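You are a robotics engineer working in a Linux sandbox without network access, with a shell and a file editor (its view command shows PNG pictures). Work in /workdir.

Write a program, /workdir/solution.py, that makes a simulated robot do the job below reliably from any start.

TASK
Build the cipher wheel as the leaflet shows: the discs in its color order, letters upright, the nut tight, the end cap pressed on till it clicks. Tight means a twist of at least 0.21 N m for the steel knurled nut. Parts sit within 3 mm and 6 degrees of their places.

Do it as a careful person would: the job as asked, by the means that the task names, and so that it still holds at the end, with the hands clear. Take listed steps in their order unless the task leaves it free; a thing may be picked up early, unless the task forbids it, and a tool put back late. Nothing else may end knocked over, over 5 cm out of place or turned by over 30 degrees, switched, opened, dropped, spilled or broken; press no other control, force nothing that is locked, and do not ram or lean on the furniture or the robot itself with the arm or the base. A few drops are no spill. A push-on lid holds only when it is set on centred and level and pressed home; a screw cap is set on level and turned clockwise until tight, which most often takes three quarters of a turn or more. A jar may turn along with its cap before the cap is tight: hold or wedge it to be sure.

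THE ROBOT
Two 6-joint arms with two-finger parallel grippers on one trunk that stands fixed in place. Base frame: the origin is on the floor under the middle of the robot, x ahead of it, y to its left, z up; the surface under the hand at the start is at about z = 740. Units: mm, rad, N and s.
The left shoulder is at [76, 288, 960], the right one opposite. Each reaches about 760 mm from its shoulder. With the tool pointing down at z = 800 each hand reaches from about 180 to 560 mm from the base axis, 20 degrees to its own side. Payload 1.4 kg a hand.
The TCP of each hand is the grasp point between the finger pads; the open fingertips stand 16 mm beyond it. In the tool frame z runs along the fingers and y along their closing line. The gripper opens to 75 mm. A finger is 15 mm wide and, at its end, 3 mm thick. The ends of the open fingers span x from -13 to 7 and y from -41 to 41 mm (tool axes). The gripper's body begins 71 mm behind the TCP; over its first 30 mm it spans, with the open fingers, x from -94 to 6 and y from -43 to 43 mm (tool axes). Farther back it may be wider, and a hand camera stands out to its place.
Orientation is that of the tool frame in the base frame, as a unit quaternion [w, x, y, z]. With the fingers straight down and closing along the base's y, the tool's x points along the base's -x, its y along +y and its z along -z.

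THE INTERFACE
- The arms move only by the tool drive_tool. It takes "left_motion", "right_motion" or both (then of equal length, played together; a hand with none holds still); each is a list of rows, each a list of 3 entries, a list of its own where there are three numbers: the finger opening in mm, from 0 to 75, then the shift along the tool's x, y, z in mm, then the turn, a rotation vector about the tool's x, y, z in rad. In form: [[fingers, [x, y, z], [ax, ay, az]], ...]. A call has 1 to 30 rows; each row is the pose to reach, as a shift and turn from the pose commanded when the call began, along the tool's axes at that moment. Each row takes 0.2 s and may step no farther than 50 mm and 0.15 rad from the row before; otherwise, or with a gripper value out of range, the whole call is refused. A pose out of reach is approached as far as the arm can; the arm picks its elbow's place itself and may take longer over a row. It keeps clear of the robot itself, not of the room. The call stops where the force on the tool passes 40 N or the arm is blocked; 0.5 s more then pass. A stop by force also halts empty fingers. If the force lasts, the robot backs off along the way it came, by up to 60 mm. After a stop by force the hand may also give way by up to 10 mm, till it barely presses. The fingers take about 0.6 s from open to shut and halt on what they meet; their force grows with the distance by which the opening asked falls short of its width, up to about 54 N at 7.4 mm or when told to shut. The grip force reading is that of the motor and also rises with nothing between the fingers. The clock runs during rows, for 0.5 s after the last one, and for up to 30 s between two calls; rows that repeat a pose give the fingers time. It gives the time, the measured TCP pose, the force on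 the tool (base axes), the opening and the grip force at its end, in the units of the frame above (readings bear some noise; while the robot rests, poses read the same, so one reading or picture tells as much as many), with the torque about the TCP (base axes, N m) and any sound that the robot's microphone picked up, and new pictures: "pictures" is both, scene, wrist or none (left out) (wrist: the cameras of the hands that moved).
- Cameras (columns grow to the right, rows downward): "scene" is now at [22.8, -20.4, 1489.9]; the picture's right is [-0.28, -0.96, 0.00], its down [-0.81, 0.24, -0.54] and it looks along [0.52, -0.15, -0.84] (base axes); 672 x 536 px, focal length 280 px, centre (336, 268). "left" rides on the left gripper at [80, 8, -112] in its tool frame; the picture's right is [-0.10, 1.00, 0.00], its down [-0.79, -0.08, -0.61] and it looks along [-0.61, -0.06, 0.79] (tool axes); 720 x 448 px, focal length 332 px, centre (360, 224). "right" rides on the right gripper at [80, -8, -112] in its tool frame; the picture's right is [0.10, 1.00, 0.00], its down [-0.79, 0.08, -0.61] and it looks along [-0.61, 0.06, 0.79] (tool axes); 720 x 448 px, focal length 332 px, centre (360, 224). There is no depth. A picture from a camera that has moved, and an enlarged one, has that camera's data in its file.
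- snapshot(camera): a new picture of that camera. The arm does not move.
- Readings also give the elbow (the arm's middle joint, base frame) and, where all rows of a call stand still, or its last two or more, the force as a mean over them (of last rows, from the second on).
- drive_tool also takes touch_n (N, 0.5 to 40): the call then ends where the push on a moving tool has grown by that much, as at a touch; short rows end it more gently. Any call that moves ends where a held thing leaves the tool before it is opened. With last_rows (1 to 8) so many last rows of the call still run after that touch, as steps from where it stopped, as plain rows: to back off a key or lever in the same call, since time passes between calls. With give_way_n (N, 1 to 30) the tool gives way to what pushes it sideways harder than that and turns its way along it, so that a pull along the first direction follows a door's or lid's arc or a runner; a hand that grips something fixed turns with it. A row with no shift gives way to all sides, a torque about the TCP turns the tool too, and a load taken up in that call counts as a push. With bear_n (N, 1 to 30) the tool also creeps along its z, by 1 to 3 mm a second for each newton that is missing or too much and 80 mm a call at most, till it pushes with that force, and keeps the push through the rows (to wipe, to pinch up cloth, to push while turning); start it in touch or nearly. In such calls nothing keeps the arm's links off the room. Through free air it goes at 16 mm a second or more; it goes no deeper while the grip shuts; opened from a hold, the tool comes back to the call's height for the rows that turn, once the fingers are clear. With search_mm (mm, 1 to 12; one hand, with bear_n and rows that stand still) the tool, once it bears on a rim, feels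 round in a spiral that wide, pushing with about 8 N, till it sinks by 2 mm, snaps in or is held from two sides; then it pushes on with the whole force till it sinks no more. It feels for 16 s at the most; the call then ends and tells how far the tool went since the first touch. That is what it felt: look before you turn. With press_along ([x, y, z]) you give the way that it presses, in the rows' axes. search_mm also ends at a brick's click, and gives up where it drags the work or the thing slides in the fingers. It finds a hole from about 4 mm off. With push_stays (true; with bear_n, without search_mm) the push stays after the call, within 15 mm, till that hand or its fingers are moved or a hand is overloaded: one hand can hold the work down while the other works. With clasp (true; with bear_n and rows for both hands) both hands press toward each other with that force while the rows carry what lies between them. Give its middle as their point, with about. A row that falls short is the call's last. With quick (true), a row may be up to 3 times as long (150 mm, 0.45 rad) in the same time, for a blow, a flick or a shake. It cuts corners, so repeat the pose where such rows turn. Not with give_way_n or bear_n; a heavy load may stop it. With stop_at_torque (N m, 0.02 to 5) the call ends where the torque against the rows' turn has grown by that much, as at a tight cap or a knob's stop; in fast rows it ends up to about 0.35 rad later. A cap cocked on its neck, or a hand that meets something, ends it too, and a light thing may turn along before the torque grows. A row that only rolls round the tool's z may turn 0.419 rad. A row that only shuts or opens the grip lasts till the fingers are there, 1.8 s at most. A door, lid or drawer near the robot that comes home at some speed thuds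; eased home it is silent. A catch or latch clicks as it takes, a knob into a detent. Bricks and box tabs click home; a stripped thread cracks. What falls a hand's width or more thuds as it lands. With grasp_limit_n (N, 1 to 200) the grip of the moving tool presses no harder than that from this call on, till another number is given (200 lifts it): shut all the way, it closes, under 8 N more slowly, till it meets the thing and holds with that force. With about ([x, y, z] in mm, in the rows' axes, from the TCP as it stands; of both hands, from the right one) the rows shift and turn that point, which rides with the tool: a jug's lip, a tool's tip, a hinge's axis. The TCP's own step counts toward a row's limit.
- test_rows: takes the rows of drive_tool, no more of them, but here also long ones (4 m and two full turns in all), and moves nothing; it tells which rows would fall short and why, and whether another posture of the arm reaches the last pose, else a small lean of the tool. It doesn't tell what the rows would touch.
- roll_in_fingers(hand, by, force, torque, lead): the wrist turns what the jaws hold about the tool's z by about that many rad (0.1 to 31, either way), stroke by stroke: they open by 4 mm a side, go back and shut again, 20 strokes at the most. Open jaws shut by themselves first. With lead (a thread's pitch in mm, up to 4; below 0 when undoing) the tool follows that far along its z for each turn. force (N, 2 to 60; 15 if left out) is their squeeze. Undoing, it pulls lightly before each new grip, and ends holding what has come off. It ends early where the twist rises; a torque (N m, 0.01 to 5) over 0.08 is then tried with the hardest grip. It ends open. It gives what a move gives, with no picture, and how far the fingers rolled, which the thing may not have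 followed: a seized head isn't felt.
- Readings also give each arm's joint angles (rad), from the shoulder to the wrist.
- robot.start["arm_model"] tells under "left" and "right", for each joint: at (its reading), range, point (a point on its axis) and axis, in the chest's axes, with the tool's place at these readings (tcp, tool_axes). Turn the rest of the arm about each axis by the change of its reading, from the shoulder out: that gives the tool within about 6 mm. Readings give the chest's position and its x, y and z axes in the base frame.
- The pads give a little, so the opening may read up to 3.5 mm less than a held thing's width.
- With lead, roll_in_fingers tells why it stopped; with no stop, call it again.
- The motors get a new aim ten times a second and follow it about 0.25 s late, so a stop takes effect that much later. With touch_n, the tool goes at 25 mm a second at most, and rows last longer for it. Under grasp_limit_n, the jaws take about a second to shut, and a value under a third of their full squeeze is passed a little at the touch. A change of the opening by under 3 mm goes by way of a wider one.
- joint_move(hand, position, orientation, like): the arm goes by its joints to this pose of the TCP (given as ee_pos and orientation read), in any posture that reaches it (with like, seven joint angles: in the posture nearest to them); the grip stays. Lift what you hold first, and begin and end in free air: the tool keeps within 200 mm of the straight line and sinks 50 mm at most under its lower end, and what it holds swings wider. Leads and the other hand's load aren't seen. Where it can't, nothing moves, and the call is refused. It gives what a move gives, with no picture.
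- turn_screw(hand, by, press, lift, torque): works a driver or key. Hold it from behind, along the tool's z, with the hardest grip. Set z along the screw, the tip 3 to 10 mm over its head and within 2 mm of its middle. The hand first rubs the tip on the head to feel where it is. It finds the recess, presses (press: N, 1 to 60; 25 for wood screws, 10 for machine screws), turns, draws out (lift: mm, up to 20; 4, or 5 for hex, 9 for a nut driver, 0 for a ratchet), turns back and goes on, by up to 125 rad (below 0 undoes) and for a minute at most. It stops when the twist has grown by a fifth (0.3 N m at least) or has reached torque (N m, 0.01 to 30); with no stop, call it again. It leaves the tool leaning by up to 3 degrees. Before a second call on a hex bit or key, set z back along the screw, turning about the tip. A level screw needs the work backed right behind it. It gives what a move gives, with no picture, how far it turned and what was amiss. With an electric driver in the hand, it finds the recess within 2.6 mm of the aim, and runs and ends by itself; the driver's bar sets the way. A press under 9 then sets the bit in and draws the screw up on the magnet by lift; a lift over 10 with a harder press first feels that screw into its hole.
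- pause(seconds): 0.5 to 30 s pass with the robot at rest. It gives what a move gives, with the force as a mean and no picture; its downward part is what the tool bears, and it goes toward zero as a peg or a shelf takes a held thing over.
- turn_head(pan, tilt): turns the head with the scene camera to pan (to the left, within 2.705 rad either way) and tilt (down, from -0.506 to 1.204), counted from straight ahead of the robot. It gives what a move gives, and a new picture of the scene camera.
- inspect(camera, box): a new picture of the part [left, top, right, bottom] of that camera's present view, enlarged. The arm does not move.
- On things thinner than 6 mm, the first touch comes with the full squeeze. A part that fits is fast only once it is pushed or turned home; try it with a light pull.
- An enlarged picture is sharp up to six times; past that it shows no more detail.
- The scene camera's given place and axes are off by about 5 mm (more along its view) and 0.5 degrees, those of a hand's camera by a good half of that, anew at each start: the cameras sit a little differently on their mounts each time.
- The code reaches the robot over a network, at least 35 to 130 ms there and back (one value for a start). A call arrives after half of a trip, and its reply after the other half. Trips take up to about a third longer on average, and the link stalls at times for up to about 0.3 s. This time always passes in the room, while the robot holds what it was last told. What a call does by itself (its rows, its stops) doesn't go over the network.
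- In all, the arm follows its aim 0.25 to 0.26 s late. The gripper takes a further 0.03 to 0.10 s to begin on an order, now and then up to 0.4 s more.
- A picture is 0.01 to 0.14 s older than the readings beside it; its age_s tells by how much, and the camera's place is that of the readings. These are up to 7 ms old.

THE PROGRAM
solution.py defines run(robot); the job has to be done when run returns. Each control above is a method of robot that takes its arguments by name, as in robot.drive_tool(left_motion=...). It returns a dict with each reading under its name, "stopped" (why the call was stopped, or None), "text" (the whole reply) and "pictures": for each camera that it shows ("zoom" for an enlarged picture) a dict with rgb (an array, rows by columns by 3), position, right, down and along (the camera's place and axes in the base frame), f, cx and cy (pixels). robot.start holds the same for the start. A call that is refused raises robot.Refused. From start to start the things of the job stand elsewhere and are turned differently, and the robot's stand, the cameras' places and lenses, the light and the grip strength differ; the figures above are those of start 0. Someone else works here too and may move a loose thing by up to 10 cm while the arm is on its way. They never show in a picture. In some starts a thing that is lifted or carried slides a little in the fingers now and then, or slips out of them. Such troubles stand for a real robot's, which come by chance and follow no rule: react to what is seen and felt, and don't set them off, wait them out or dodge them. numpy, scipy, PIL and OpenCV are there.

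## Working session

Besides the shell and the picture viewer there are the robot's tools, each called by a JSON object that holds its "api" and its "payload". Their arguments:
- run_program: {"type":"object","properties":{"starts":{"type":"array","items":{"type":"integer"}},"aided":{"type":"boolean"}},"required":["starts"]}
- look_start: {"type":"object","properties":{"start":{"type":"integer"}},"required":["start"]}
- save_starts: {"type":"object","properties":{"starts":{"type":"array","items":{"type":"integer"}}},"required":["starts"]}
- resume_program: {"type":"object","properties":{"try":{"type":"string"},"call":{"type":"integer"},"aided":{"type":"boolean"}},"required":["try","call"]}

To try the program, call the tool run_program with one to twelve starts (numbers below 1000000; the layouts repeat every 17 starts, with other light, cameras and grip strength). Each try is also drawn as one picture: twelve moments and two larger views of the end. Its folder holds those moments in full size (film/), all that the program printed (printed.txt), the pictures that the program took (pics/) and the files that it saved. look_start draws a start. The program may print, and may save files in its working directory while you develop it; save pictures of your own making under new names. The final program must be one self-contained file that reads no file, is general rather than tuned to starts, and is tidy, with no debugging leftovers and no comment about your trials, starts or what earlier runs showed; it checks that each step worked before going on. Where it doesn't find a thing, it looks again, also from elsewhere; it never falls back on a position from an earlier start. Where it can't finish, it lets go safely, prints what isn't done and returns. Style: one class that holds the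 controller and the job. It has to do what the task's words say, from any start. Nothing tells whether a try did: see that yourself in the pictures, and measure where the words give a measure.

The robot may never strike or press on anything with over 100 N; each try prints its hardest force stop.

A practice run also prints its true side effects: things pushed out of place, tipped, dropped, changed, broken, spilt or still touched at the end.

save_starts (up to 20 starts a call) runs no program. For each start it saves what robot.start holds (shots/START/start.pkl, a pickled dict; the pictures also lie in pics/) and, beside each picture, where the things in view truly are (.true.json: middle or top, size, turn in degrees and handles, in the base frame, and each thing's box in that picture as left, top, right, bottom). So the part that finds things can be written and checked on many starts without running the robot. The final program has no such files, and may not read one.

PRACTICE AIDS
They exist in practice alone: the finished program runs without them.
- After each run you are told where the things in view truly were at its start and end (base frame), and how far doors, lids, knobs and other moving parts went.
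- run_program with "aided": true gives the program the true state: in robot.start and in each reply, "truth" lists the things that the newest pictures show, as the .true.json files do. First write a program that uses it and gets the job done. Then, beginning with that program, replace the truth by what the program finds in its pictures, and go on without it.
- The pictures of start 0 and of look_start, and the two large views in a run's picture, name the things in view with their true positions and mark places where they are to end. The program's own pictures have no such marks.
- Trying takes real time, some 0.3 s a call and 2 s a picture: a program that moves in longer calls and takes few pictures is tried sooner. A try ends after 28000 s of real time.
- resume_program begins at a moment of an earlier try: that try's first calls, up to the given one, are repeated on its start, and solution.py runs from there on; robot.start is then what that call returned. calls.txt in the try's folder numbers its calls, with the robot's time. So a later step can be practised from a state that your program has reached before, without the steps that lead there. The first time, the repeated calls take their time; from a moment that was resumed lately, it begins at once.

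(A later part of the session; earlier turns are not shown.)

```bash
cd /workdir; cp src_v12/z_dev.py src/z_dev.py; sed -n 286,401p <(cat src/a_head.py; sed -n 1,560p src/e_job.py); sed -n 95,150p src/z_dev.py; ./mk.sh dev; cat mk.sh
```

```text
                if "out of reach" not in self.state["text"]:
                    self.drive(arm, [(opening, lag * share, np.zeros(3)) for share in (0.25, 0.5, 0.75, 1)])
                raise RuntimeError(f"the {arm.name} arm does not get where it is sent")

    def travel(self, arm, goal, opening=None, look=True):
        for other in self.arms:
            if other is not arm:
                self.park(other)
        self.go_round(arm, goal, opening, look)

    def go_round(self, arm, goal, opening, look):
        opening = arm.opening if opening is None else opening
        vias = plan_route(arm, self.pose(arm), goal, opening, self.obstacles(), self.random)
        self.move(arm, *vias, goal, opening=opening, look=look)

    def park(self, arm):
        """Takes the hand to its side, out of the head's view; with no map yet, close by the shoulder."""
        if arm.parked:
            return
        corners = [np.r_[shoulder_of(arm) + [radius * math.cos(yaw), radius * math.sin(yaw), -10], yaw, 0, 0]
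                   for radius, yaw in zip([170] * 4, np.linspace(bearing_of(arm, self.tool(arm).origin),
                                                                 arm.side * 55 * DEGREE, 4))]
        if self.table is None:
            self.move(arm, *corners)
        else:
            self.go_round(arm, corners[-1], None, False)
        arm.parked = True

    def feel_down(self, arm, depth, force, look=False):
        """Lowers the tool by depth at the most, and tells whether it has touched something."""
        down = self.tool(arm).axes.T @ arm.lean @ -UP
        steps = np.linspace(0, depth, min(30, math.ceil(max(depth, 1) / 5)) + 1)[1:]
        return bool(self.drive(arm, [(arm.opening, down * step, np.zeros(3)) for step in steps], look, touch_n=force))

    def set_fingers(self, arm, opening, look=False, **options):
        self.drive(arm, [(opening, np.zeros(3), np.zeros(3))], look, **options)

    # ---- looking

    def survey(self):
        """Finds the loose things and the clutter around them with the head camera."""
        for arm in self.arms:
            self.park(arm)
        if len(self.holder.misses) > 1:
            self.give_up_slots()
        self.look_over_table(0.0 if self.table is None or self.foot.place else self.random.uniform(-0.3, 0.3))
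        origins = grid(np.arange(180, 720, 3), spread(540, 3), [TABLE])
        origins = origins[depth_inside(self.table, origins) > -20]
        views = [self.zoom(origins[abs(origins[:, 1] - y) < 150]) for y in (260, -170)]
        # What the robot's stand half hides would not stand out among the rest, so that strip is searched by itself.
        in_strip = past_stand(self.scene.origin, origins) < 15
        searches = list(product(views, (origins[in_strip], origins[~in_strip])))
        earlier = [(thing, thing.place) for thing in self.loose_things()]
        for thing, _ in earlier:
            thing.place = None
        for thing, place in earlier:
            found = [seen for view, area in searches
                     for seen in search_table(view, thing.solids, self.likely(area, thing))]
            if place:
                found.append(SimpleNamespace(origin=place.origin, axes=place.axes, match=PLAIN))
            for seen in found:
                doubts = sum(np.linalg.norm((seen.origin - miss)[:2]) < 20 for miss in thing.misses)
                seen.match *= 0.6 ** (doubts + bool(place and np.linalg.norm(seen.origin - place.origin) > 130))
            best = max(found, key=lambda seen: seen.match, default=None)
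            if best and best.match > SURE:
                self.set_place(thing, best, place)
                for view in views:
                    paint_solids(view.clear, view, thing.solids[thing is self.foot:], best, 0, 1)
        self.update_clutter()

    def look_over_table(self, pan):
        """Takes the head's picture and marks what is accounted for in it: bare table, the leaflet and the arms."""
        self.state = self.robot.turn_head(pan=pan, tilt=1.08)
        self.scene = scene = make_view(self.state["pictures"]["scene"])
        scene.known, scene.leaflet = table_mask(scene), leaflet_points(scene)
        self.table = table_outline(scene, scene.known)
        scene.behind_leaflet = np.zeros_like(scene.known)
        if len(scene.leaflet):
            paint_hull(scene.behind_leaflet, scene, scene.leaflet, 1, 4)
        scene.known |= scene.behind_leaflet
        for arm in self.arms:
            joints = [joint + circle(0, 0, 70) for joint in (shoulder_of(arm), self.state[arm.name + "_elbow"])]
            paint_hull(scene.known, scene, np.vstack([*joints, to_world(self.tool(arm), HAND)]), 1, 4)

    def update_clutter(self):
        """All that the head sees on the table, other than the known things, is clutter to be kept clear of."""
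        for thing in self.loose_things():
            if thing.place:
                paint_solids(self.scene.known, self.scene, thing.solids, thing.place, 1, 3)
        self.clutter = np.vstack([self.scene.leaflet, clutter_points(self.scene, self.scene.known, self.table)])

    def zoom(self, points, factor=3.2):
        """An enlarged picture of that stretch of the table; the dark floor would spoil its exposure."""
        size, pixels = np.array(self.scene.clear.shape[::-1]), project(self.scene, points)
        half = size / factor / 2
        middle = np.clip([pixels[:, 0].mean(), pixels[:, 1].max() + 6 - half[1]], half, size - half)
        box = [int(value) for value in np.r_[middle - half, middle + half]]
        view = make_view(self.robot.inspect(camera="scene", box=box)["pictures"]["zoom"])
        ground = on_level(view, grid(*map(np.arange, view.clear.shape))[:, ::-1], TABLE)
        view.clear &= depth_inside(self.table[-1:], ground).reshape(view.clear.shape) > 0
        return view

    def hand_view(self, arm, doubt=0.7):
        """The hand camera's picture, set right for the arm's errors, with the hand and its load marked as hidden.

        It also measures how the load sits in the fingers.
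        """
        view, tool = self.plain_hand_view(arm)
        if arm.held:
            hide_hand(view, tool, self.gap(arm) / 2, front_only=True)
            view.screens = [(thing.solids, thing.place) for thing in (self.foot, self.holder) if thing.place]
            fit = fit_held_post if arm.held in self.posts else fit_held
            seen = fit(view, tool, arm.held.solids, placed_in(tool, arm.grasp), doubt)
            arm.grip, view.screens = seen_from(tool, seen), []
            if seen.slid:
                arm.grasp = arm.grip
            for p in b.posts:
                if p in b.built: p.slot = None
            b.update_models()
            inner = b.add; b.add = lambda part: None if part in b.built else inner(part)
            b.plan_site = lambda: (b.foot.place, [])
        HOOK(b)
        b.build()
    except Exception:
        log(traceback.format_exc()); print(traceback.format_exc()[-600:])
    log('END cpu %.0f' % (time.process_time() - DEV.cpu))
def truth_of(key): return [(t['centre'], t['tilt'], t['yaw']) for t in DEV.truth if key in t['name']]
spy('find_swung_post', lambda r, t, g: 'len %.0f edges %.2f alpha %.1f' % (np.linalg.norm(r.origin - to_world(t, PAD)), r.edges, deg(math.atan2(*(-r.axes[:, 2] @ t.axes)[[0, 2]]))))
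for name in ('right_post', 'swivel', 'lay_down', 'has_landed_well', 'require', 'fetch'): trace(name)
for name in ('swivel', 'right_post'): trace(name, lambda s, r, arm: log('    hangs at', deg(s.upright_tilt(arm)), 'tool tilt', deg(s.pose(arm)[4]), truth_of('brass post')))
def drop_test(b, drops):
    """Opens the fingers on purpose for two rows: name -> list of (move since the grasp, share of its rows)."""
    inner, count = b.drive, {}
    def drive(arm, rows, *a, **k):
        for other in b.arms:
            if not other.held: count[other.name] = 0
        todo = arm.held and drops.get(arm.held.name)
        if todo:
            if count[arm.name] == todo[0][0]:
                at = min(int(todo.pop(0)[1] * len(rows)), len(rows) - 1)
                rows = list(rows) + [rows[-1]] * 3
                rows[at:at + 2] = [(arm.held.width + 12, *r[1:]) for r in rows[at:at + 2]]
                log('EXP drop', arm.held.name, at, len(rows))
            count[arm.name] += 1
        return inner(arm, rows, *a, **k)
    b.drive = drive
def HOOK(b):
    start = int(os.getcwd().split('start')[-1])
    if start in DROPS: drop_test(b, DROPS[start])
    if 3000 <= start < 4000:
        b.discs = []; b.update_models()
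        inner = b.add; b.add = lambda part: inner(part) if part in b.posts else None
        b.tighten = lambda: None
    if 4000 <= start < 5000:
        drop_test(b, {'end cap': [(1, [.25, .4, .55, .7][start % 4])]})
        b.discs = []; b.update_models()
        inner = b.add; b.add = lambda part: inner(part) if part is b.cap else None
        b.tighten = lambda: None
spy('locate_fallen_cap', lambda r, g, *a: 'm %.2f at %s lean %.0f dir %.0f true %s' % (r.match, to_world(r, 10 * UP), deg(lean_of(r)), deg(yaw_of(sloping(r))), truth_of('end cap')))
trace('release', lambda s, r, arm, *a: log('    cap', truth_of('end cap'), 'upright at %.0f tool %.0f' % (deg(s.upright_tilt(arm)), deg(s.pose(arm)[4]))) if s.cap.adrift else None)
DROPS = {3000: {'first post': [(1, .3)], 'second post': [(0, .7)]},
         3001: {'first post': [(1, .5)], 'second post': [(1, .2)]},
         3003: {'first post': [(1, .1)], 'second post': [(1, .4)]},
         3004: {'first post': [(1, .7)]},
         3005: {'second post': [(1, .4)]},
         3006: {'first post': [(1, .4)]},
         3007: {'first post': [(1, .8)]},
         3008: {'second post': [(1, .6)]},
         3009: {'first post': [(1, .3)]},
         3010: {'second post': [(1, .2)]}}
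2169 solution.py
#!/bin/bash
# mk.sh dev [built] | final
cd /workdir
if [ "$1" = final ]; then cat src/[a-y]_*.py > solution.py; else cat src/[a-z]_*.py > solution.py; echo "BUILT = ${2:-0}" >> solution.py; fi
python3 -m py_compile solution.py && wc -l solution.py
```

{"api": "run_program", "payload": {"starts": [233,267,284,3000,3001,3003,3004,3005,3006,3007,3008,3009], "aided": true}}

```text
start 233: the program ran to its end; ended at 683 s after 269 calls; force stops 0; side effects: none; picture: runs/045_start233/film.png
truly, at the start (base frame, mm): green iron foot middle [414.0, 14.0, 810.0], turned -16.0 degrees; blue cipher disc middle [257.0, -117.0, 746.0], turned 67.0 degrees; yellow cipher disc middle [377.0, 323.0, 746.0], turned -19.0 degrees; red cipher disc middle [215.0, 298.0, 746.0], turned -163.0 degrees; white cipher disc middle [188.0, 73.0, 746.0], turned 162.0 degrees; purple cipher disc middle [408.0, 128.0, 746.0], turned -118.0 degrees; orange cipher disc middle [284.0, 131.0, 746.0], turned 18.0 degrees; teal cipher disc middle [288.0, 236.0, 746.0], turned 99.0 degrees; brass post middle [398.0, -118.0, 799.0], turned 80.0 degrees; brass post middle [390.0, -165.0, 799.0], turned 80.0 degrees; maple bridge middle [294.0, 2.0, 745.0], turned 102.0 degrees; steel knurled nut middle [217.0, 137.0, 747.0], turned 92.0 degrees; white end cap middle [224.0, 232.0, 750.0], turned -16.0 degrees; post holder middle [394.0, -141.0, 748.0], turned -100.0 degrees; brass thumb nut middle [275.0, 344.0, 747.0], turned 90.0 degrees; letter block middle [330.0, 390.0, 756.0], turned -87.0 degrees
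truly, at the end (base frame, mm): green iron foot middle [414.0, 15.0, 810.0], turned -16.0 degrees; blue cipher disc middle [414.0, 15.0, 763.0], turned 78.0 degrees; yellow cipher disc middle [414.0, 14.0, 775.0], turned -47.0 degrees; red cipher disc middle [414.0, 15.0, 787.0], turned 138.0 degrees; white cipher disc middle [414.0, 14.0, 799.0], turned 135.0 degrees; purple cipher disc middle [414.0, 14.0, 811.0], turned -117.0 degrees; orange cipher disc middle [414.0, 15.0, 823.0], turned 30.0 degrees; teal cipher disc middle [414.0, 15.0, 835.0], turned 141.0 degrees; brass post middle [453.0, 3.0, 800.0], turned 38.0 degrees; brass post middle [376.0, 26.0, 800.0], turned 128.0 degrees; maple bridge middle [414.0, 15.0, 848.0], turned 163.0 degrees; steel knurled nut middle [414.0, 15.0, 860.0], turned 127.0 degrees; white end cap middle [414.0, 15.0, 881.0], turned 88.0 degrees; red stamp handle middle [210.0, 520.0, 768.0], turned -90.0 degrees; cipher leaflet middle [341.0, -421.0, 873.0], turned -88.0 degrees; brass thumb nut middle [255.0, 398.0, 747.0], turned 90.0 degrees
truly, parts that move: crayon case lid turns from 0 (shut) to 115 (open) degrees: -0 at the start, -0 to -0 on the way, -0 at the end; hole punch lever turns from 0 (shut) to 27 (open) degrees: -0 at the start, -0 to -0 on the way, -0 at the end
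The cipher wheel is built.

start 267: the program ran to its end; ended at 640 s after 243 calls; force stops 0; side effects: none; picture: runs/045_start267/film.png
truly, at the start (base frame, mm): green iron foot middle [414.0, 14.0, 810.0], turned -16.0 degrees; blue cipher disc middle [257.0, -118.0, 746.0], turned 67.0 degrees; yellow cipher disc middle [377.0, 323.0, 746.0], turned -19.0 degrees; red cipher disc middle [215.0, 298.0, 746.0], turned -163.0 degrees; white cipher disc middle [188.0, 73.0, 746.0], turned 162.0 degrees; purple cipher disc middle [408.0, 128.0, 746.0], turned -119.0 degrees; orange cipher disc middle [284.0, 131.0, 746.0], turned 18.0 degrees; teal cipher disc middle [288.0, 236.0, 746.0], turned 99.0 degrees; brass post middle [398.0, -118.0, 799.0], turned 80.0 degrees; brass post middle [390.0, -165.0, 799.0], turned 80.0 degrees; maple bridge middle [294.0, 2.0, 745.0], turned 102.0 degrees; steel knurled nut middle [217.0, 137.0, 747.0], turned 92.0 degrees; white end cap middle [224.0, 232.0, 750.0], turned -16.0 degrees; post holder middle [394.0, -142.0, 748.0], turned -100.0 degrees; brass thumb nut middle [275.0, 344.0, 747.0], turned 90.0 degrees; letter block middle [330.0, 390.0, 756.0], turned -87.0 degrees
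truly, at the end (base frame, mm): green iron foot middle [414.0, 15.0, 810.0], turned -16.0 degrees; blue cipher disc middle [415.0, 15.0, 763.0], turned 99.0 degrees; yellow cipher disc middle [414.0, 14.0, 775.0], turned -45.0 degrees; red cipher disc middle [414.0, 15.0, 787.0], turned -131.0 degrees; white cipher disc middle [415.0, 14.0, 799.0], turned 135.0 degrees; purple cipher disc middle [415.0, 14.0, 811.0], turned -147.0 degrees; orange cipher disc middle [415.0, 15.0, 823.0], turned 29.0 degrees; teal cipher disc middle [415.0, 15.0, 835.0], turned 91.0 degrees; brass post middle [453.0, 3.0, 800.0], turned 37.0 degrees; brass post middle [376.0, 26.0, 800.0], turned 127.0 degrees; maple bridge middle [415.0, 15.0, 848.0], turned 162.0 degrees; steel knurled nut middle [414.0, 15.0, 860.0], turned 141.0 degrees; white end cap middle [414.0, 15.0, 881.0], turned 96.0 degrees; cipher leaflet middle [341.0, -421.0, 873.0], turned -88.0 degrees; red stamp handle middle [210.0, 520.0, 768.0], turned -90.0 degrees; brass thumb nut middle [255.0, 398.0, 747.0], turned 90.0 degrees
truly, parts that move: crayon case lid turns from 0 (shut) to 115 (open) degrees: -0 at the start, -0 to -0 on the way, -0 at the end; hole punch lever turns from 0 (shut) to 27 (open) degrees: -0 at the start, -0 to -0 on the way, -0 at the end
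The cipher wheel is built.

start 284: the program ran to its end; ended at 701 s after 261 calls; force stops 0; side effects: none; picture: runs/045_start284/film.png
truly, at the start (base frame, mm): green iron foot middle [414.0, 14.0, 810.0], turned -16.0 degrees; blue cipher disc middle [257.0, -118.0, 746.0], turned 67.0 degrees; yellow cipher disc middle [377.0, 323.0, 746.0], turned -19.0 degrees; red cipher disc middle [215.0, 298.0, 746.0], turned -163.0 degrees; white cipher disc middle [188.0, 73.0, 746.0], turned 162.0 degrees; purple cipher disc middle [408.0, 128.0, 746.0], turned -119.0 degrees; orange cipher disc middle [284.0, 131.0, 746.0], turned 18.0 degrees; teal cipher disc middle [288.0, 236.0, 746.0], turned 99.0 degrees; brass post middle [398.0, -118.0, 799.0], turned 80.0 degrees; brass post middle [390.0, -165.0, 799.0], turned 80.0 degrees; maple bridge middle [294.0, 2.0, 745.0], turned 102.0 degrees; steel knurled nut middle [217.0, 137.0, 747.0], turned 92.0 degrees; white end cap middle [224.0, 232.0, 750.0], turned -16.0 degrees; post holder middle [394.0, -142.0, 748.0], turned -100.0 degrees; brass thumb nut middle [275.0, 344.0, 747.0], turned 90.0 degrees; letter block middle [330.0, 390.0, 756.0], turned -87.0 degrees
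truly, at the end (base frame, mm): green iron foot middle [414.0, 14.0, 810.0], turned -16.0 degrees; blue cipher disc middle [414.0, 15.0, 763.0], turned 99.0 degrees; yellow cipher disc middle [415.0, 14.0, 775.0], turned -45.0 degrees; red cipher disc middle [414.0, 14.0, 787.0], turned -131.0 degrees; white cipher disc middle [414.0, 14.0, 799.0], turned 135.0 degrees; purple cipher disc middle [414.0, 14.0, 811.0], turned -146.0 degrees; orange cipher disc middle [414.0, 14.0, 823.0], turned 30.0 degrees; teal cipher disc middle [414.0, 14.0, 835.0], turned 112.0 degrees; brass post middle [453.0, 3.0, 800.0], turned 37.0 degrees; brass post middle [376.0, 26.0, 800.0], turned -125.0 degrees; maple bridge middle [415.0, 14.0, 848.0], turned 163.0 degrees; steel knurled nut middle [414.0, 14.0, 860.0], turned 144.0 degrees; white end cap middle [414.0, 14.0, 881.0], turned 96.0 degrees; cipher leaflet middle [341.0, -421.0, 873.0], turned -88.0 degrees; red stamp handle middle [210.0, 520.0, 768.0], turned -90.0 degrees; brass thumb nut middle [255.0, 398.0, 747.0], turned 90.0 degrees
truly, parts that move: crayon case lid turns from 0 (shut) to 115 (open) degrees: -0 at the start, -0 to -0 on the way, -0 at the end; hole punch lever turns from 0 (shut) to 27 (open) degrees: -0 at the start, -0 to -0 on the way, -0 at the end
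Trying to put on the second post: the second post has slipped out of the fingers.
The cipher wheel is built.

start 3000: the program ran to its end; ended at 262 s after 110 calls; force stops 0; side effects: none; picture: runs/045_start3000/film.png
truly, at the start (base frame, mm): green iron foot middle [567.0, -45.0, 810.0], turned -52.0 degrees; blue cipher disc middle [373.0, -86.0, 746.0], turned 165.0 degrees; yellow cipher disc middle [587.0, 189.0, 746.0], turned 124.0 degrees; red cipher disc middle [410.0, -182.0, 746.0], turned 79.0 degrees; white cipher disc middle [412.0, -260.0, 746.0], turned -95.0 degrees; purple cipher disc middle [612.0, 75.0, 746.0], turned 151.0 degrees; orange cipher disc middle [493.0, -217.0, 746.0], turned 103.0 degrees; teal cipher disc middle [424.0, 87.0, 746.0], turned -13.0 degrees; brass post middle [606.0, -164.0, 799.0], turned 71.0 degrees; brass post middle [590.0, -209.0, 799.0], turned 71.0 degrees; maple bridge middle [453.0, -83.0, 745.0], turned -101.0 degrees; steel knurled nut middle [518.0, 60.0, 747.0], turned -94.0 degrees; white end cap middle [441.0, 145.0, 750.0], turned -76.0 degrees; red stamp handle middle [410.0, 420.0, 768.0], turned -90.0 degrees; letter block middle [425.0, 550.0, 756.0], turned -90.0 degrees; letter frame middle [474.0, 420.0, 765.0], turned -90.0 degrees
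truly, at the end (base frame, mm): green iron foot middle [457.0, -19.0, 810.0], turned -51.0 degrees; blue cipher disc middle [373.0, -86.0, 746.0], turned 165.0 degrees; yellow cipher disc middle [587.0, 189.0, 746.0], turned 124.0 degrees; red cipher disc middle [410.0, -182.0, 746.0], turned 79.0 degrees; white cipher disc middle [412.0, -260.0, 746.0], turned -95.0 degrees; purple cipher disc middle [612.0, 75.0, 746.0], turned 151.0 degrees; orange cipher disc middle [493.0, -217.0, 746.0], turned 103.0 degrees; teal cipher disc middle [424.0, 87.0, 746.0], turned -13.0 degrees; brass post middle [431.0, 13.0, 800.0], turned 62.0 degrees; brass post middle [482.0, -50.0, 800.0], turned 57.0 degrees; maple bridge middle [410.0, 208.0, 745.0], turned -15.0 degrees; steel knurled nut middle [518.0, 60.0, 747.0], turned -94.0 degrees; white end cap middle [441.0, 145.0, 750.0], turned -76.0 degrees; red stamp handle middle [410.0, 420.0, 768.0], turned -90.0 degrees; letter block middle [425.0, 550.0, 756.0], turned -90.0 degrees; cipher leaflet middle [481.0, -538.0, 873.0], turned -89.0 degrees
truly, parts that move: crayon case lid turns from 0 (shut) to 115 (open) degrees: -0 at the start, -0 to -0 on the way, -0 at the end; hole punch lever turns from 0 (shut) to 27 (open) degrees: -0 at the start, -0 to -0 on the way, -0 at the end
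Trying to put on the first post: the first post has slipped out of the fingers.
Trying to put on the second post: the second post has slipped out of the fingers.
The cipher wheel is built.

start 3001: the program ran to its end; ended at 553 s after 134 calls; force stops 0; side effects: none; picture: runs/045_start3001/film.png
truly, at the start (base frame, mm): green iron foot middle [477.0, 2.0, 810.0], turned 7.0 degrees; blue cipher disc middle [272.0, -180.0, 746.0], turned -93.0 degrees; yellow cipher disc middle [518.0, 212.0, 746.0], turned 65.0 degrees; red cipher disc middle [301.0, 163.0, 746.0], turned -120.0 degrees; white cipher disc middle [344.0, -171.0, 746.0], turned -86.0 degrees; purple cipher disc middle [519.0, 104.0, 746.0], turned -124.0 degrees; orange cipher disc middle [337.0, -84.0, 746.0], turned -169.0 degrees; teal cipher disc middle [374.0, 249.0, 746.0], turned 89.0 degrees; brass post middle [427.0, -119.0, 799.0], turned 80.0 degrees; brass post middle [419.0, -166.0, 799.0], turned 80.0 degrees; maple bridge middle [434.0, 147.0, 745.0], turned -98.0 degrees; steel knurled nut middle [264.0, 266.0, 747.0], turned 167.0 degrees; white end cap middle [493.0, 325.0, 750.0], turned 76.0 degrees; post holder middle [423.0, -143.0, 748.0], turned -100.0 degrees; brass thumb nut middle [375.0, 344.0, 747.0], turned 90.0 degrees; brass thumb nut middle [355.0, 398.0, 747.0], turned 90.0 degrees
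truly, at the end (base frame, mm): green iron foot middle [412.0, -5.0, 810.0], turned 7.0 degrees; blue cipher disc middle [272.0, -180.0, 746.0], turned -93.0 degrees; yellow cipher disc middle [518.0, 212.0, 746.0], turned 65.0 degrees; red cipher disc middle [301.0, 163.0, 746.0], turned -120.0 degrees; white cipher disc middle [344.0, -171.0, 746.0], turned -86.0 degrees; purple cipher disc middle [519.0, 104.0, 746.0], turned -124.0 degrees; orange cipher disc middle [337.0, -84.0, 746.0], turned -169.0 degrees; teal cipher disc middle [374.0, 249.0, 746.0], turned 89.0 degrees; brass post middle [671.0, -107.0, 747.0], turned -9.0 degrees; brass post middle [419.0, -166.0, 799.0], turned 80.0 degrees; maple bridge middle [434.0, 147.0, 745.0], turned -98.0 degrees; steel knurled nut middle [264.0, 266.0, 747.0], turned 167.0 degrees; white end cap middle [493.0, 325.0, 750.0], turned 76.0 degrees; red stamp handle middle [310.0, 520.0, 768.0], turned -90.0 degrees; cipher leaflet middle [396.0, -439.0, 873.0], turned -90.0 degrees; brass thumb nut middle [355.0, 398.0, 747.0], turned 90.0 degrees
truly, parts that move: crayon case lid turns from 0 (shut) to 115 (open) degrees: -0 at the start, -0 to -0 on the way, -0 at the end; hole punch lever turns from 0 (shut) to 27 (open) degrees: -0 at the start, -0 to -0 on the way, -0 at the end
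Trying to put on the first post: the first post has slipped out of the fingers.
Trying to put on the first post: the first post is not to be seen.
Trying to put on the first post: the first post is not to be seen.
Trying to put on the first post: no hand brings the first post to the foot.
Trying to put on the first post: no hand brings the first post to the foot.
Trying to put on the first post: the first post is not where it was seen.
Trying to put on the first post: the first post is not to be seen.
Trying to put on the first post: no hand brings the first post to the foot.
Trying to put on the first post: no hand brings the first post to the foot.
Not done: put on the first post; put on the second post; put on the bridge; put on the nut; tighten the nut; press on the end cap.

start 3003: the program ran to its end; ended at 568 s after 196 calls; force stops 0; side effects: cipher holder tipped; picture: runs/045_start3003/film.png
truly, at the start (base frame, mm): green iron foot middle [391.0, -45.0, 810.0], turned -93.0 degrees; blue cipher disc middle [275.0, -270.0, 746.0], turned -146.0 degrees; yellow cipher disc middle [246.0, 156.0, 746.0], turned 6.0 degrees; red cipher disc middle [343.0, 103.0, 746.0], turned 110.0 degrees; white cipher disc middle [345.0, -164.0, 746.0], turned 97.0 degrees; purple cipher disc middle [365.0, 178.0, 746.0], turned -87.0 degrees; orange cipher disc middle [256.0, -170.0, 746.0], turned -168.0 degrees; teal cipher disc middle [455.0, 134.0, 746.0], turned 59.0 degrees; brass post middle [408.0, -199.0, 799.0], turned 88.0 degrees; brass post middle [407.0, -247.0, 799.0], turned 88.0 degrees; maple bridge middle [285.0, 0.0, 745.0], turned -87.0 degrees; steel knurled nut middle [228.0, 31.0, 747.0], turned 42.0 degrees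; white end cap middle [422.0, -138.0, 750.0], turned -82.0 degrees; post holder middle [408.0, -223.0, 748.0], turned -92.0 degrees; brass thumb nut middle [325.0, 244.0, 747.0], turned 90.0 degrees; hole punch lever middle [552.0, -350.0, 795.0], turned to -0.0 degrees (shut 0.0, open 27.0)
truly, at the end (base frame, mm): green iron foot middle [465.0, -42.0, 810.0], turned -75.0 degrees; blue cipher disc middle [275.0, -270.0, 746.0], turned -146.0 degrees; yellow cipher disc middle [246.0, 156.0, 746.0], turned 6.0 degrees; red cipher disc middle [343.0, 103.0, 746.0], turned 110.0 degrees; white cipher disc middle [343.0, -157.0, 746.0], turned 89.0 degrees; purple cipher disc middle [365.0, 178.0, 746.0], turned -87.0 degrees; orange cipher disc middle [256.0, -170.0, 746.0], turned -168.0 degrees; teal cipher disc middle [455.0, 134.0, 746.0], turned 59.0 degrees; brass post middle [331.0, -195.0, 747.0], turned 86.0 degrees; brass post middle [454.0, -4.0, 800.0], turned 12.0 degrees; maple bridge middle [285.0, 0.0, 745.0], turned -87.0 degrees; steel knurled nut middle [228.0, 31.0, 747.0], turned 42.0 degrees; white end cap middle [422.0, -138.0, 750.0], turned -82.0 degrees; cipher leaflet middle [319.0, -536.0, 873.0], turned -88.0 degrees; red stamp handle middle [260.0, 420.0, 768.0], turned -90.0 degrees; letter block middle [275.0, 550.0, 756.0], turned -90.0 degrees
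truly, parts that move: hole punch lever turns from 0 (shut) to 27 (open) degrees: -0 at the start, -0 to -0 on the way, -0 at the end; crayon case lid turns from 0 (shut) to 115 (open) degrees: -0 at the start, -0 to -0 on the way, -0 at the end
Trying to put on the first post: the first post has slipped out of the fingers.
Trying to put on the first post: the fingers do not get down beside the first post.
Trying to put on the first post: the fingers do not get down beside the first post.
Trying to put on the first post: the foot is not where it was seen.
Trying to put on the second post: the post holder is not where it was seen.
Trying to put on the second post: the post holder is not to be seen.
Trying to put on the second post: the post holder is not where it was seen.
Trying to put on the second post: the fingers do not get down beside the second post.
Trying to put on the second post: the fingers do not get down beside the second post.
Trying to put on the second post: the fingers do not get down beside the second post.
Trying to put on the second post: the fingers do not get down beside the second post.
Trying to put on the second post: the fingers do not get down beside the second post.
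Trying to put on the second post: the fingers do not get down beside the second post.
Not done: put on the second post; put on the bridge; put on the nut; tighten the nut; press on the end cap.

start 3004: the program ran to its end; ended at 230 s after 86 calls; force stops 0; side effects: none; picture: runs/045_start3004/film.png
truly, at the start (base frame, mm): green iron foot middle [414.0, 14.0, 810.0], turned -16.0 degrees; blue cipher disc middle [257.0, -117.0, 746.0], turned 67.0 degrees; yellow cipher disc middle [377.0, 323.0, 746.0], turned -19.0 degrees; red cipher disc middle [215.0, 298.0, 746.0], turned -163.0 degrees; white cipher disc middle [188.0, 73.0, 746.0], turned 162.0 degrees; purple cipher disc middle [408.0, 128.0, 746.0], turned -118.0 degrees; orange cipher disc middle [284.0, 131.0, 746.0], turned 18.0 degrees; teal cipher disc middle [288.0, 236.0, 746.0], turned 99.0 degrees; brass post middle [398.0, -118.0, 799.0], turned 80.0 degrees; brass post middle [390.0, -165.0, 799.0], turned 80.0 degrees; maple bridge middle [294.0, 2.0, 745.0], turned 102.0 degrees; steel knurled nut middle [217.0, 137.0, 747.0], turned 92.0 degrees; white end cap middle [224.0, 232.0, 750.0], turned -16.0 degrees; brass thumb nut middle [275.0, 344.0, 747.0], turned 90.0 degrees; letter block middle [330.0, 390.0, 756.0], turned -87.0 degrees; post holder middle [394.0, -141.0, 748.0], turned -100.0 degrees
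truly, at the end (base frame, mm): green iron foot middle [414.0, 14.0, 810.0], turned -16.0 degrees; blue cipher disc middle [257.0, -117.0, 746.0], turned 67.0 degrees; yellow cipher disc middle [377.0, 323.0, 746.0], turned -19.0 degrees; red cipher disc middle [215.0, 298.0, 746.0], turned -163.0 degrees; white cipher disc middle [188.0, 73.0, 746.0], turned 162.0 degrees; purple cipher disc middle [408.0, 128.0, 746.0], turned -118.0 degrees; orange cipher disc middle [284.0, 131.0, 746.0], turned 18.0 degrees; teal cipher disc middle [288.0, 236.0, 746.0], turned 99.0 degrees; brass post middle [453.0, 3.0, 800.0], turned 73.0 degrees; brass post middle [376.0, 25.0, 800.0], turned 147.0 degrees; maple bridge middle [294.0, 2.0, 745.0], turned 102.0 degrees; steel knurled nut middle [217.0, 137.0, 747.0], turned 92.0 degrees; white end cap middle [224.0, 232.0, 750.0], turned -16.0 degrees; red stamp handle middle [210.0, 520.0, 768.0], turned -90.0 degrees; cipher leaflet middle [341.0, -421.0, 873.0], turned -88.0 degrees; brass thumb nut middle [255.0, 398.0, 747.0], turned 90.0 degrees
truly, parts that move: crayon case lid turns from 0 (shut) to 115 (open) degrees: -0 at the start, -0 to -0 on the way, -0 at the end; hole punch lever turns from 0 (shut) to 27 (open) degrees: -0 at the start, -0 to -0 on the way, -0 at the end
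Trying to put on the first post: the first post has slipped out of the fingers.
The cipher wheel is built.

start 3005: the program ran to its end; ended at 383 s after 144 calls; force stops 0; side effects: none; picture: runs/045_start3005/film.png
truly, at the start (base frame, mm): green iron foot middle [567.0, 57.0, 810.0], turned 1.0 degrees; blue cipher disc middle [423.0, 12.0, 746.0], turned -15.0 degrees; yellow cipher disc middle [433.0, 87.0, 746.0], turned -10.0 degrees; red cipher disc middle [428.0, 191.0, 746.0], turned -159.0 degrees; white cipher disc middle [460.0, -72.0, 746.0], turned -157.0 degrees; purple cipher disc middle [555.0, 191.0, 746.0], turned -111.0 degrees; orange cipher disc middle [366.0, -67.0, 746.0], turned -32.0 degrees; teal cipher disc middle [399.0, 279.0, 746.0], turned -8.0 degrees; brass post middle [553.0, -29.0, 799.0], turned 72.0 degrees; brass post middle [538.0, -75.0, 799.0], turned 72.0 degrees; maple bridge middle [337.0, 39.0, 745.0], turned 108.0 degrees; steel knurled nut middle [348.0, 144.0, 747.0], turned -34.0 degrees; white end cap middle [307.0, -145.0, 750.0], turned -66.0 degrees; brass thumb nut middle [425.0, 344.0, 747.0], turned 90.0 degrees; cipher leaflet middle [426.0, -402.0, 873.0], turned -97.0 degrees; brass thumb nut middle [405.0, 398.0, 747.0], turned 90.0 degrees
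truly, at the end (base frame, mm): green iron foot middle [341.0, 131.0, 810.0], turned 1.0 degrees; blue cipher disc middle [422.0, -2.0, 746.0], turned -6.0 degrees; yellow cipher disc middle [433.0, 87.0, 746.0], turned -10.0 degrees; red cipher disc middle [428.0, 191.0, 746.0], turned -159.0 degrees; white cipher disc middle [460.0, -72.0, 746.0], turned -157.0 degrees; purple cipher disc middle [555.0, 191.0, 746.0], turned -111.0 degrees; orange cipher disc middle [366.0, -67.0, 746.0], turned -32.0 degrees; teal cipher disc middle [399.0, 279.0, 746.0], turned -8.0 degrees; brass post middle [302.0, 130.0, 800.0], turned -56.0 degrees; brass post middle [381.0, 132.0, 800.0], turned 133.0 degrees; maple bridge middle [515.0, 294.0, 745.0], turned 179.0 degrees; steel knurled nut middle [347.0, 227.0, 747.0], turned -79.0 degrees; white end cap middle [307.0, -145.0, 750.0], turned -66.0 degrees; red stamp handle middle [360.0, 520.0, 768.0], turned -90.0 degrees; cipher leaflet middle [426.0, -402.0, 873.0], turned -97.0 degrees; brass thumb nut middle [405.0, 398.0, 747.0], turned 90.0 degrees
truly, parts that move: crayon case lid turns from 0 (shut) to 115 (open) degrees: -0 at the start, -0 to -0 on the way, -0 at the end; hole punch lever turns from 0 (shut) to 27 (open) degrees: -0 at the start, -0 to -0 on the way, -0 at the end
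Trying to put on the second post: the second post has slipped out of the fingers.
The cipher wheel is built.

start 3006: the program ran to its end; ended at 248 s after 94 calls; force stops 0; side effects: none; picture: runs/045_start3006/film.png
truly, at the start (base frame, mm): green iron foot middle [615.0, -14.0, 810.0], turned -20.0 degrees; blue cipher disc middle [452.0, -265.0, 746.0], turned 60.0 degrees; yellow cipher disc middle [557.0, 143.0, 746.0], turned -105.0 degrees; red cipher disc middle [398.0, 165.0, 746.0], turned -170.0 degrees; white cipher disc middle [547.0, -123.0, 746.0], turned 149.0 degrees; purple cipher disc middle [458.0, 83.0, 746.0], turned -85.0 degrees; orange cipher disc middle [459.0, -184.0, 746.0], turned -89.0 degrees; teal cipher disc middle [500.0, 14.0, 746.0], turned 2.0 degrees; brass post middle [582.0, -223.0, 799.0], turned 76.0 degrees; brass post middle [571.0, -270.0, 799.0], turned 76.0 degrees; maple bridge middle [375.0, 2.0, 745.0], turned -107.0 degrees; steel knurled nut middle [604.0, 211.0, 747.0], turned 60.0 degrees; white end cap middle [435.0, -126.0, 750.0], turned 11.0 degrees; red stamp handle middle [410.0, 420.0, 768.0], turned -90.0 degrees; letter block middle [425.0, 550.0, 756.0], turned -90.0 degrees; letter frame middle [474.0, 420.0, 765.0], turned -90.0 degrees
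truly, at the end (base frame, mm): green iron foot middle [440.0, -87.0, 810.0], turned -21.0 degrees; blue cipher disc middle [452.0, -265.0, 746.0], turned 60.0 degrees; yellow cipher disc middle [557.0, 143.0, 746.0], turned -105.0 degrees; red cipher disc middle [398.0, 165.0, 746.0], turned -170.0 degrees; white cipher disc middle [549.0, -124.0, 746.0], turned 148.0 degrees; purple cipher disc middle [458.0, 83.0, 746.0], turned -85.0 degrees; orange cipher disc middle [459.0, -184.0, 746.0], turned -89.0 degrees; teal cipher disc middle [500.0, 14.0, 746.0], turned 2.0 degrees; brass post middle [477.0, -101.0, 800.0], turned 51.0 degrees; brass post middle [403.0, -73.0, 800.0], turned 83.0 degrees; maple bridge middle [375.0, 2.0, 745.0], turned -107.0 degrees; steel knurled nut middle [604.0, 211.0, 747.0], turned 60.0 degrees; white end cap middle [397.0, -160.0, 750.0], turned 24.0 degrees; red stamp handle middle [410.0, 420.0, 768.0], turned -90.0 degrees; letter block middle [425.0, 550.0, 756.0], turned -90.0 degrees; letter frame middle [474.0, 420.0, 765.0], turned -90.0 degrees
truly, parts that move: crayon case lid turns from 0 (shut) to 115 (open) degrees: -0 at the start, -0 to -0 on the way, -0 at the end; hole punch lever turns from 0 (shut) to 27 (open) degrees: -0 at the start, -0 to -0 on the way, -0 at the end
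Trying to put on the first post: the first post has slipped out of the fingers.
The cipher wheel is built.

start 3007: the program ran to its end; ended at 134 s after 56 calls; force stops 0; side effects: none; picture: runs/045_start3007/film.png
truly, at the start (base frame, mm): green iron foot middle [437.0, -24.0, 810.0], turned -46.0 degrees; blue cipher disc middle [262.0, -223.0, 746.0], turned 83.0 degrees; yellow cipher disc middle [460.0, 268.0, 746.0], turned -20.0 degrees; red cipher disc middle [331.0, 107.0, 746.0], turned -175.0 degrees; white cipher disc middle [351.0, -176.0, 746.0], turned -115.0 degrees; purple cipher disc middle [409.0, 110.0, 746.0], turned -63.0 degrees; orange cipher disc middle [267.0, -117.0, 746.0], turned -44.0 degrees; teal cipher disc middle [381.0, 231.0, 746.0], turned 58.0 degrees; brass post middle [438.0, -166.0, 799.0], turned 110.0 degrees; brass post middle [454.0, -211.0, 799.0], turned 110.0 degrees; maple bridge middle [244.0, -1.0, 745.0], turned -116.0 degrees; steel knurled nut middle [269.0, 112.0, 747.0], turned -174.0 degrees; white end cap middle [311.0, 222.0, 750.0], turned 4.0 degrees; post holder middle [446.0, -189.0, 748.0], turned -70.0 degrees; brass thumb nut middle [325.0, 294.0, 747.0], turned 90.0 degrees; hole punch lever middle [552.0, -300.0, 795.0], turned to -0.0 degrees (shut 0.0, open 27.0)
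truly, at the end (base frame, mm): green iron foot middle [437.0, -24.0, 810.0], turned -46.0 degrees; blue cipher disc middle [262.0, -223.0, 746.0], turned 83.0 degrees; yellow cipher disc middle [460.0, 268.0, 746.0], turned -20.0 degrees; red cipher disc middle [331.0, 107.0, 746.0], turned -175.0 degrees; white cipher disc middle [351.0, -176.0, 746.0], turned -115.0 degrees; purple cipher disc middle [409.0, 110.0, 746.0], turned -63.0 degrees; orange cipher disc middle [267.0, -117.0, 746.0], turned -44.0 degrees; teal cipher disc middle [381.0, 231.0, 746.0], turned 58.0 degrees; brass post middle [465.0, -53.0, 800.0], turned 138.0 degrees; brass post middle [409.0, 5.0, 800.0], turned -17.0 degrees; maple bridge middle [244.0, -1.0, 745.0], turned -116.0 degrees; steel knurled nut middle [269.0, 112.0, 747.0], turned -174.0 degrees; white end cap middle [311.0, 222.0, 750.0], turned 4.0 degrees; cipher leaflet middle [320.0, -490.0, 873.0], turned -89.0 degrees; red stamp handle middle [260.0, 470.0, 768.0], turned -90.0 degrees; brass thumb nut middle [305.0, 348.0, 747.0], turned 90.0 degrees
truly, parts that move: hole punch lever turns from 0 (shut) to 27 (open) degrees: -0 at the start, -0 to -0 on the way, -0 at the end; crayon case lid turns from 0 (shut) to 115 (open) degrees: -0 at the start, -0 to -0 on the way, -0 at the end
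Trying to put on the first post: the first post has slipped out of the fingers.
The cipher wheel is built.

start 3008: the program ran to its end; ended at 174 s after 68 calls; force stops 0; side effects: none; picture: runs/045_start3008/film.png
truly, at the start (base frame, mm): green iron foot middle [458.0, 3.0, 810.0], turned -99.0 degrees; blue cipher disc middle [308.0, -211.0, 746.0], turned 83.0 degrees; yellow cipher disc middle [510.0, 229.0, 746.0], turned 62.0 degrees; red cipher disc middle [390.0, 202.0, 746.0], turned 152.0 degrees; white cipher disc middle [400.0, -166.0, 746.0], turned -22.0 degrees; purple cipher disc middle [481.0, 139.0, 746.0], turned -74.0 degrees; orange cipher disc middle [319.0, -130.0, 746.0], turned -25.0 degrees; teal cipher disc middle [289.0, 221.0, 746.0], turned 36.0 degrees; brass post middle [477.0, -179.0, 799.0], turned 96.0 degrees; brass post middle [483.0, -226.0, 799.0], turned 96.0 degrees; maple bridge middle [343.0, -10.0, 745.0], turned -64.0 degrees; steel knurled nut middle [345.0, 113.0, 747.0], turned 0.0 degrees; white end cap middle [267.0, 110.0, 750.0], turned -40.0 degrees; post holder middle [480.0, -202.0, 748.0], turned -84.0 degrees; brass thumb nut middle [375.0, 294.0, 747.0], turned 90.0 degrees; hole punch lever middle [602.0, -300.0, 795.0], turned to -0.0 degrees (shut 0.0, open 27.0)
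truly, at the end (base frame, mm): green iron foot middle [458.0, 3.0, 810.0], turned -99.0 degrees; blue cipher disc middle [308.0, -211.0, 746.0], turned 83.0 degrees; yellow cipher disc middle [510.0, 229.0, 746.0], turned 62.0 degrees; red cipher disc middle [390.0, 202.0, 746.0], turned 152.0 degrees; white cipher disc middle [400.0, -166.0, 746.0], turned -22.0 degrees; purple cipher disc middle [481.0, 139.0, 746.0], turned -74.0 degrees; orange cipher disc middle [319.0, -130.0, 746.0], turned -25.0 degrees; teal cipher disc middle [289.0, 221.0, 746.0], turned 36.0 degrees; brass post middle [464.0, 43.0, 800.0], turned 139.0 degrees; brass post middle [452.0, -36.0, 800.0], turned -65.0 degrees; maple bridge middle [343.0, -10.0, 745.0], turned -64.0 degrees; steel knurled nut middle [345.0, 113.0, 747.0], turned 0.0 degrees; white end cap middle [267.0, 110.0, 750.0], turned -40.0 degrees; red stamp handle middle [310.0, 470.0, 768.0], turned -90.0 degrees; cipher leaflet middle [396.0, -487.0, 873.0], turned -91.0 degrees; brass thumb nut middle [355.0, 348.0, 747.0], turned 90.0 degrees
truly, parts that move: hole punch lever turns from 0 (shut) to 27 (open) degrees: -0 at the start, -0 to -0 on the way, -0 at the end; crayon case lid turns from 0 (shut) to 115 (open) degrees: -0 at the start, -0 to -0 on the way, -0 at the end
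Trying to put on the second post: the second post has slipped out of the fingers.
The cipher wheel is built.

start 3009: the program ran to its end; ended at 487 s after 168 calls; force stops 0; side effects: none; picture: runs/045_start3009/film.png
truly, at the start (base frame, mm): green iron foot middle [563.0, -112.0, 810.0], turned -43.0 degrees; blue cipher disc middle [343.0, -312.0, 746.0], turned 98.0 degrees; yellow cipher disc middle [562.0, 109.0, 746.0], turned 169.0 degrees; red cipher disc middle [423.0, -37.0, 746.0], turned -57.0 degrees; white cipher disc middle [427.0, -308.0, 746.0], turned -28.0 degrees; purple cipher disc middle [533.0, 25.0, 746.0], turned -126.0 degrees; orange cipher disc middle [421.0, -176.0, 746.0], turned -170.0 degrees; teal cipher disc middle [483.0, 120.0, 746.0], turned -17.0 degrees; brass post middle [508.0, -255.0, 799.0], turned 97.0 degrees; brass post middle [514.0, -303.0, 799.0], turned 97.0 degrees; maple bridge middle [341.0, -152.0, 745.0], turned -104.0 degrees; steel knurled nut middle [349.0, 27.0, 747.0], turned 113.0 degrees; white end cap middle [378.0, 93.0, 750.0], turned 123.0 degrees; red stamp handle middle [360.0, 370.0, 768.0], turned -90.0 degrees; letter block middle [375.0, 500.0, 756.0], turned -90.0 degrees; letter frame middle [424.0, 370.0, 765.0], turned -90.0 degrees
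truly, at the end (base frame, mm): green iron foot middle [377.0, 94.0, 810.0], turned -41.0 degrees; blue cipher disc middle [343.0, -312.0, 746.0], turned 98.0 degrees; yellow cipher disc middle [562.0, 109.0, 746.0], turned 169.0 degrees; red cipher disc middle [423.0, -37.0, 746.0], turned -57.0 degrees; white cipher disc middle [427.0, -308.0, 746.0], turned -28.0 degrees; purple cipher disc middle [533.0, 25.0, 746.0], turned -126.0 degrees; orange cipher disc middle [421.0, -174.0, 746.0], turned -172.0 degrees; teal cipher disc middle [483.0, 120.0, 746.0], turned -17.0 degrees; brass post middle [508.0, -255.0, 799.0], turned 97.0 degrees; brass post middle [471.0, -176.0, 747.0], turned 128.0 degrees; maple bridge middle [341.0, -152.0, 745.0], turned -104.0 degrees; steel knurled nut middle [349.0, 27.0, 747.0], turned 113.0 degrees; white end cap middle [334.0, 217.0, 750.0], turned 137.0 degrees; red stamp handle middle [360.0, 370.0, 768.0], turned -90.0 degrees; letter block middle [375.0, 500.0, 756.0], turned -90.0 degrees; letter frame middle [424.0, 370.0, 765.0], turned -90.0 degrees
truly, parts that move: crayon case lid turns from 0 (shut) to 115 (open) degrees: -0 at the start, -0 to -0 on the way, -0 at the end; hole punch lever turns from 0 (shut) to 27 (open) degrees: -0 at the start, -0 to -0 on the way, -0 at the end
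Trying to put on the first post: the first post has slipped out of the fingers.
Trying to put on the first post: the first post is not to be seen.
Trying to put on the first post: the fingers have not closed on the first post.
Trying to put on the first post: the fingers do not get down beside the first post.
Trying to put on the first post: the fingers do not get down beside the first post.
Trying to put on the first post: the fingers do not get down beside the first post.
Trying to put on the first post: the fingers do not get down beside the first post.
Trying to put on the first post: the fingers have not closed on the first post.
Trying to put on the first post: the fingers do not get down beside the first post.
Not done: put on the first post; put on the second post; put on the bridge; put on the nut; tighten the nut; press on the end cap.
```

```bash
cd /workdir; grep -n '!!' runs/045_start3009/log.txt | cut -c1-150; awk 'NR>=60' runs/045_start3009/log.txt | grep -n -B14 -m2 'do not get down' | cut -c1-230
```

```text
125: 38  89.8 !! peek the first post has slipped out of the fingers
226: 57 186.5 !! require the first post is not to be seen
316: 82 266.1 !! grasp the fingers have not closed on the first post
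368: 93 290.6 !! grasp the fingers do not get down beside the first post
420:104 316.9 !! grasp the fingers do not get down beside the first post
473:116 344.5 !! grasp the fingers do not get down beside the first post
525:127 371.7 !! grasp the fingers do not get down beside the first post
617:152 454.4 !! grasp the fingers have not closed on the first post
668:162 477.2 !! grasp the fingers do not get down beside the first post
295- 88 273.2  - require first post
296- 88 273.2     plan right cost 108.4 tilt 0 take yaw 52
297- 88 273.2     plan right cost 46.2 tilt 25 take yaw 52
298- 88 273.2     plan right cost 47.6 tilt 25 take yaw 52
299- 89 281.2      drive r 18  [ 442.2 -193.7  808. ] gap 30.1 F [-1.3, 0.1, 0.7] M [-0.01, 0.04, -0.03]  
300- 90 282.1      drive r 2  [ 447.4 -184.2  799.2] gap 30.1 F [-0.8, -1.1, 0.0] M [-0.04, 0.06, -0.04]  
301- 90 282.1     locate_fallen_post m 0.62 from [ 478.  -157.2  746.6] to [ 485.  -147.6  746.3] axis [-60.6 -78.   15.9] true [([508.0, -255.0, 799.0], 0, 97.0), ([474.0, -152.0, 747.0], 90, 142.0)] 4.5s
302- 90 282.1     locate brass m 0.56 q 0.68 d [-6.8 -9.2  1.4] yaw -0.3 lean [-35.4 -45.1] 0.0s
303- 90 282.1  - grasp right first post
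304- 91 287.5      drive r 1  [ 447.2 -184.7  790.3] gap 30.1 F [-0.9, 0.0, 1.1] M [0.01, 0.03, -0.05]  
305- 92 289.4      drive r 9 {'touch_n': 4} [ 447.2 -183.7  769.5] gap 30.1 F [0.7, -0.1, 2.0] M [0.02, 0.04, 0.0] TOUCH row 7  
306- 92 289.4     locate brass m 0.55 q 0.67 d [-2.4 -2.2 -0.1] yaw -0.0 lean [-35.4 -45.1] 0.1s
307- 93 290.6      drive r 4 {'touch_n': 8} [ 447.1 -183.7  769.1] gap 30.1 F [-0.3, -0.9, 3.1] M [0.03, 0.06, -0.02] TOUCH row 2  
308- 93 290.6     locate brass m 0.56 q 0.66 d [-0.8 -0.6 -0.2] yaw 0.1 lean [-35.3 -45.1] 0.1s
309: 93 290.6 !! grasp the fingers do not get down beside the first post
--
347-100 299.2  - fetch first post
348-100 299.2  - require first post
349-100 299.2     plan right cost 65.9 tilt 25 take yaw 52
350-100 299.2     plan right cost 109.7 tilt 0 take yaw 52
351-100 299.2     plan right cost 61.0 tilt 25 take yaw 52
352-101 308.4      drive r 19  [ 449.2 -187.1  804.9] gap 30.0 F [0.5, -0.5, 1.1] M [-0.02, -0.01, 0.02]  
353-101 308.4     locate_fallen_post m 0.61 from [ 478.  -157.2  746.5] to [ 484.2 -148.2  745.3] axis [-59.9 -78.4  16.2] true [([508.0, -255.0, 799.0], 0, 97.0), ([474.0, -152.0, 747.0], 90, 142.0)] 4.6s
354-101 308.4     locate brass m 0.58 q 0.74 d [-5.  -7.2 -0.8] yaw -0.5 lean [-35.2 -45.2] 0.1s
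355-101 308.4  - grasp right first post
356-102 314.0      drive r 2  [ 448.5 -183.1  785.5] gap 30.0 F [-0.9, -0.9, 0.8] M [-0.02, -0.01, -0.01]  
357-103 315.7      drive r 8 {'touch_n': 4} [ 448.6 -181.5  769.1] gap 30.0 F [-0.9, -0.4, 3.7] M [0.02, 0.07, 0.0] TOUCH row 6  
358-103 315.7     locate brass m 0.55 q 0.70 d [-3.1 -4.   1.9] yaw -0.2 lean [-35.3 -45.1] 0.1s
359-104 316.9      drive r 4 {'touch_n': 8} [ 448.5 -181.3  768.8] gap 30.0 F [0.6, -0.7, 5.0] M [0.11, 0.1, 0.03] TOUCH row 3  
360-104 316.9     locate brass m 0.54 q 0.71 d [-0.5 -0.3 -0.2] yaw -0.0 lean [-35.3 -45.1] 0.1s
361:104 316.9 !! grasp the fingers do not get down beside the first post
```

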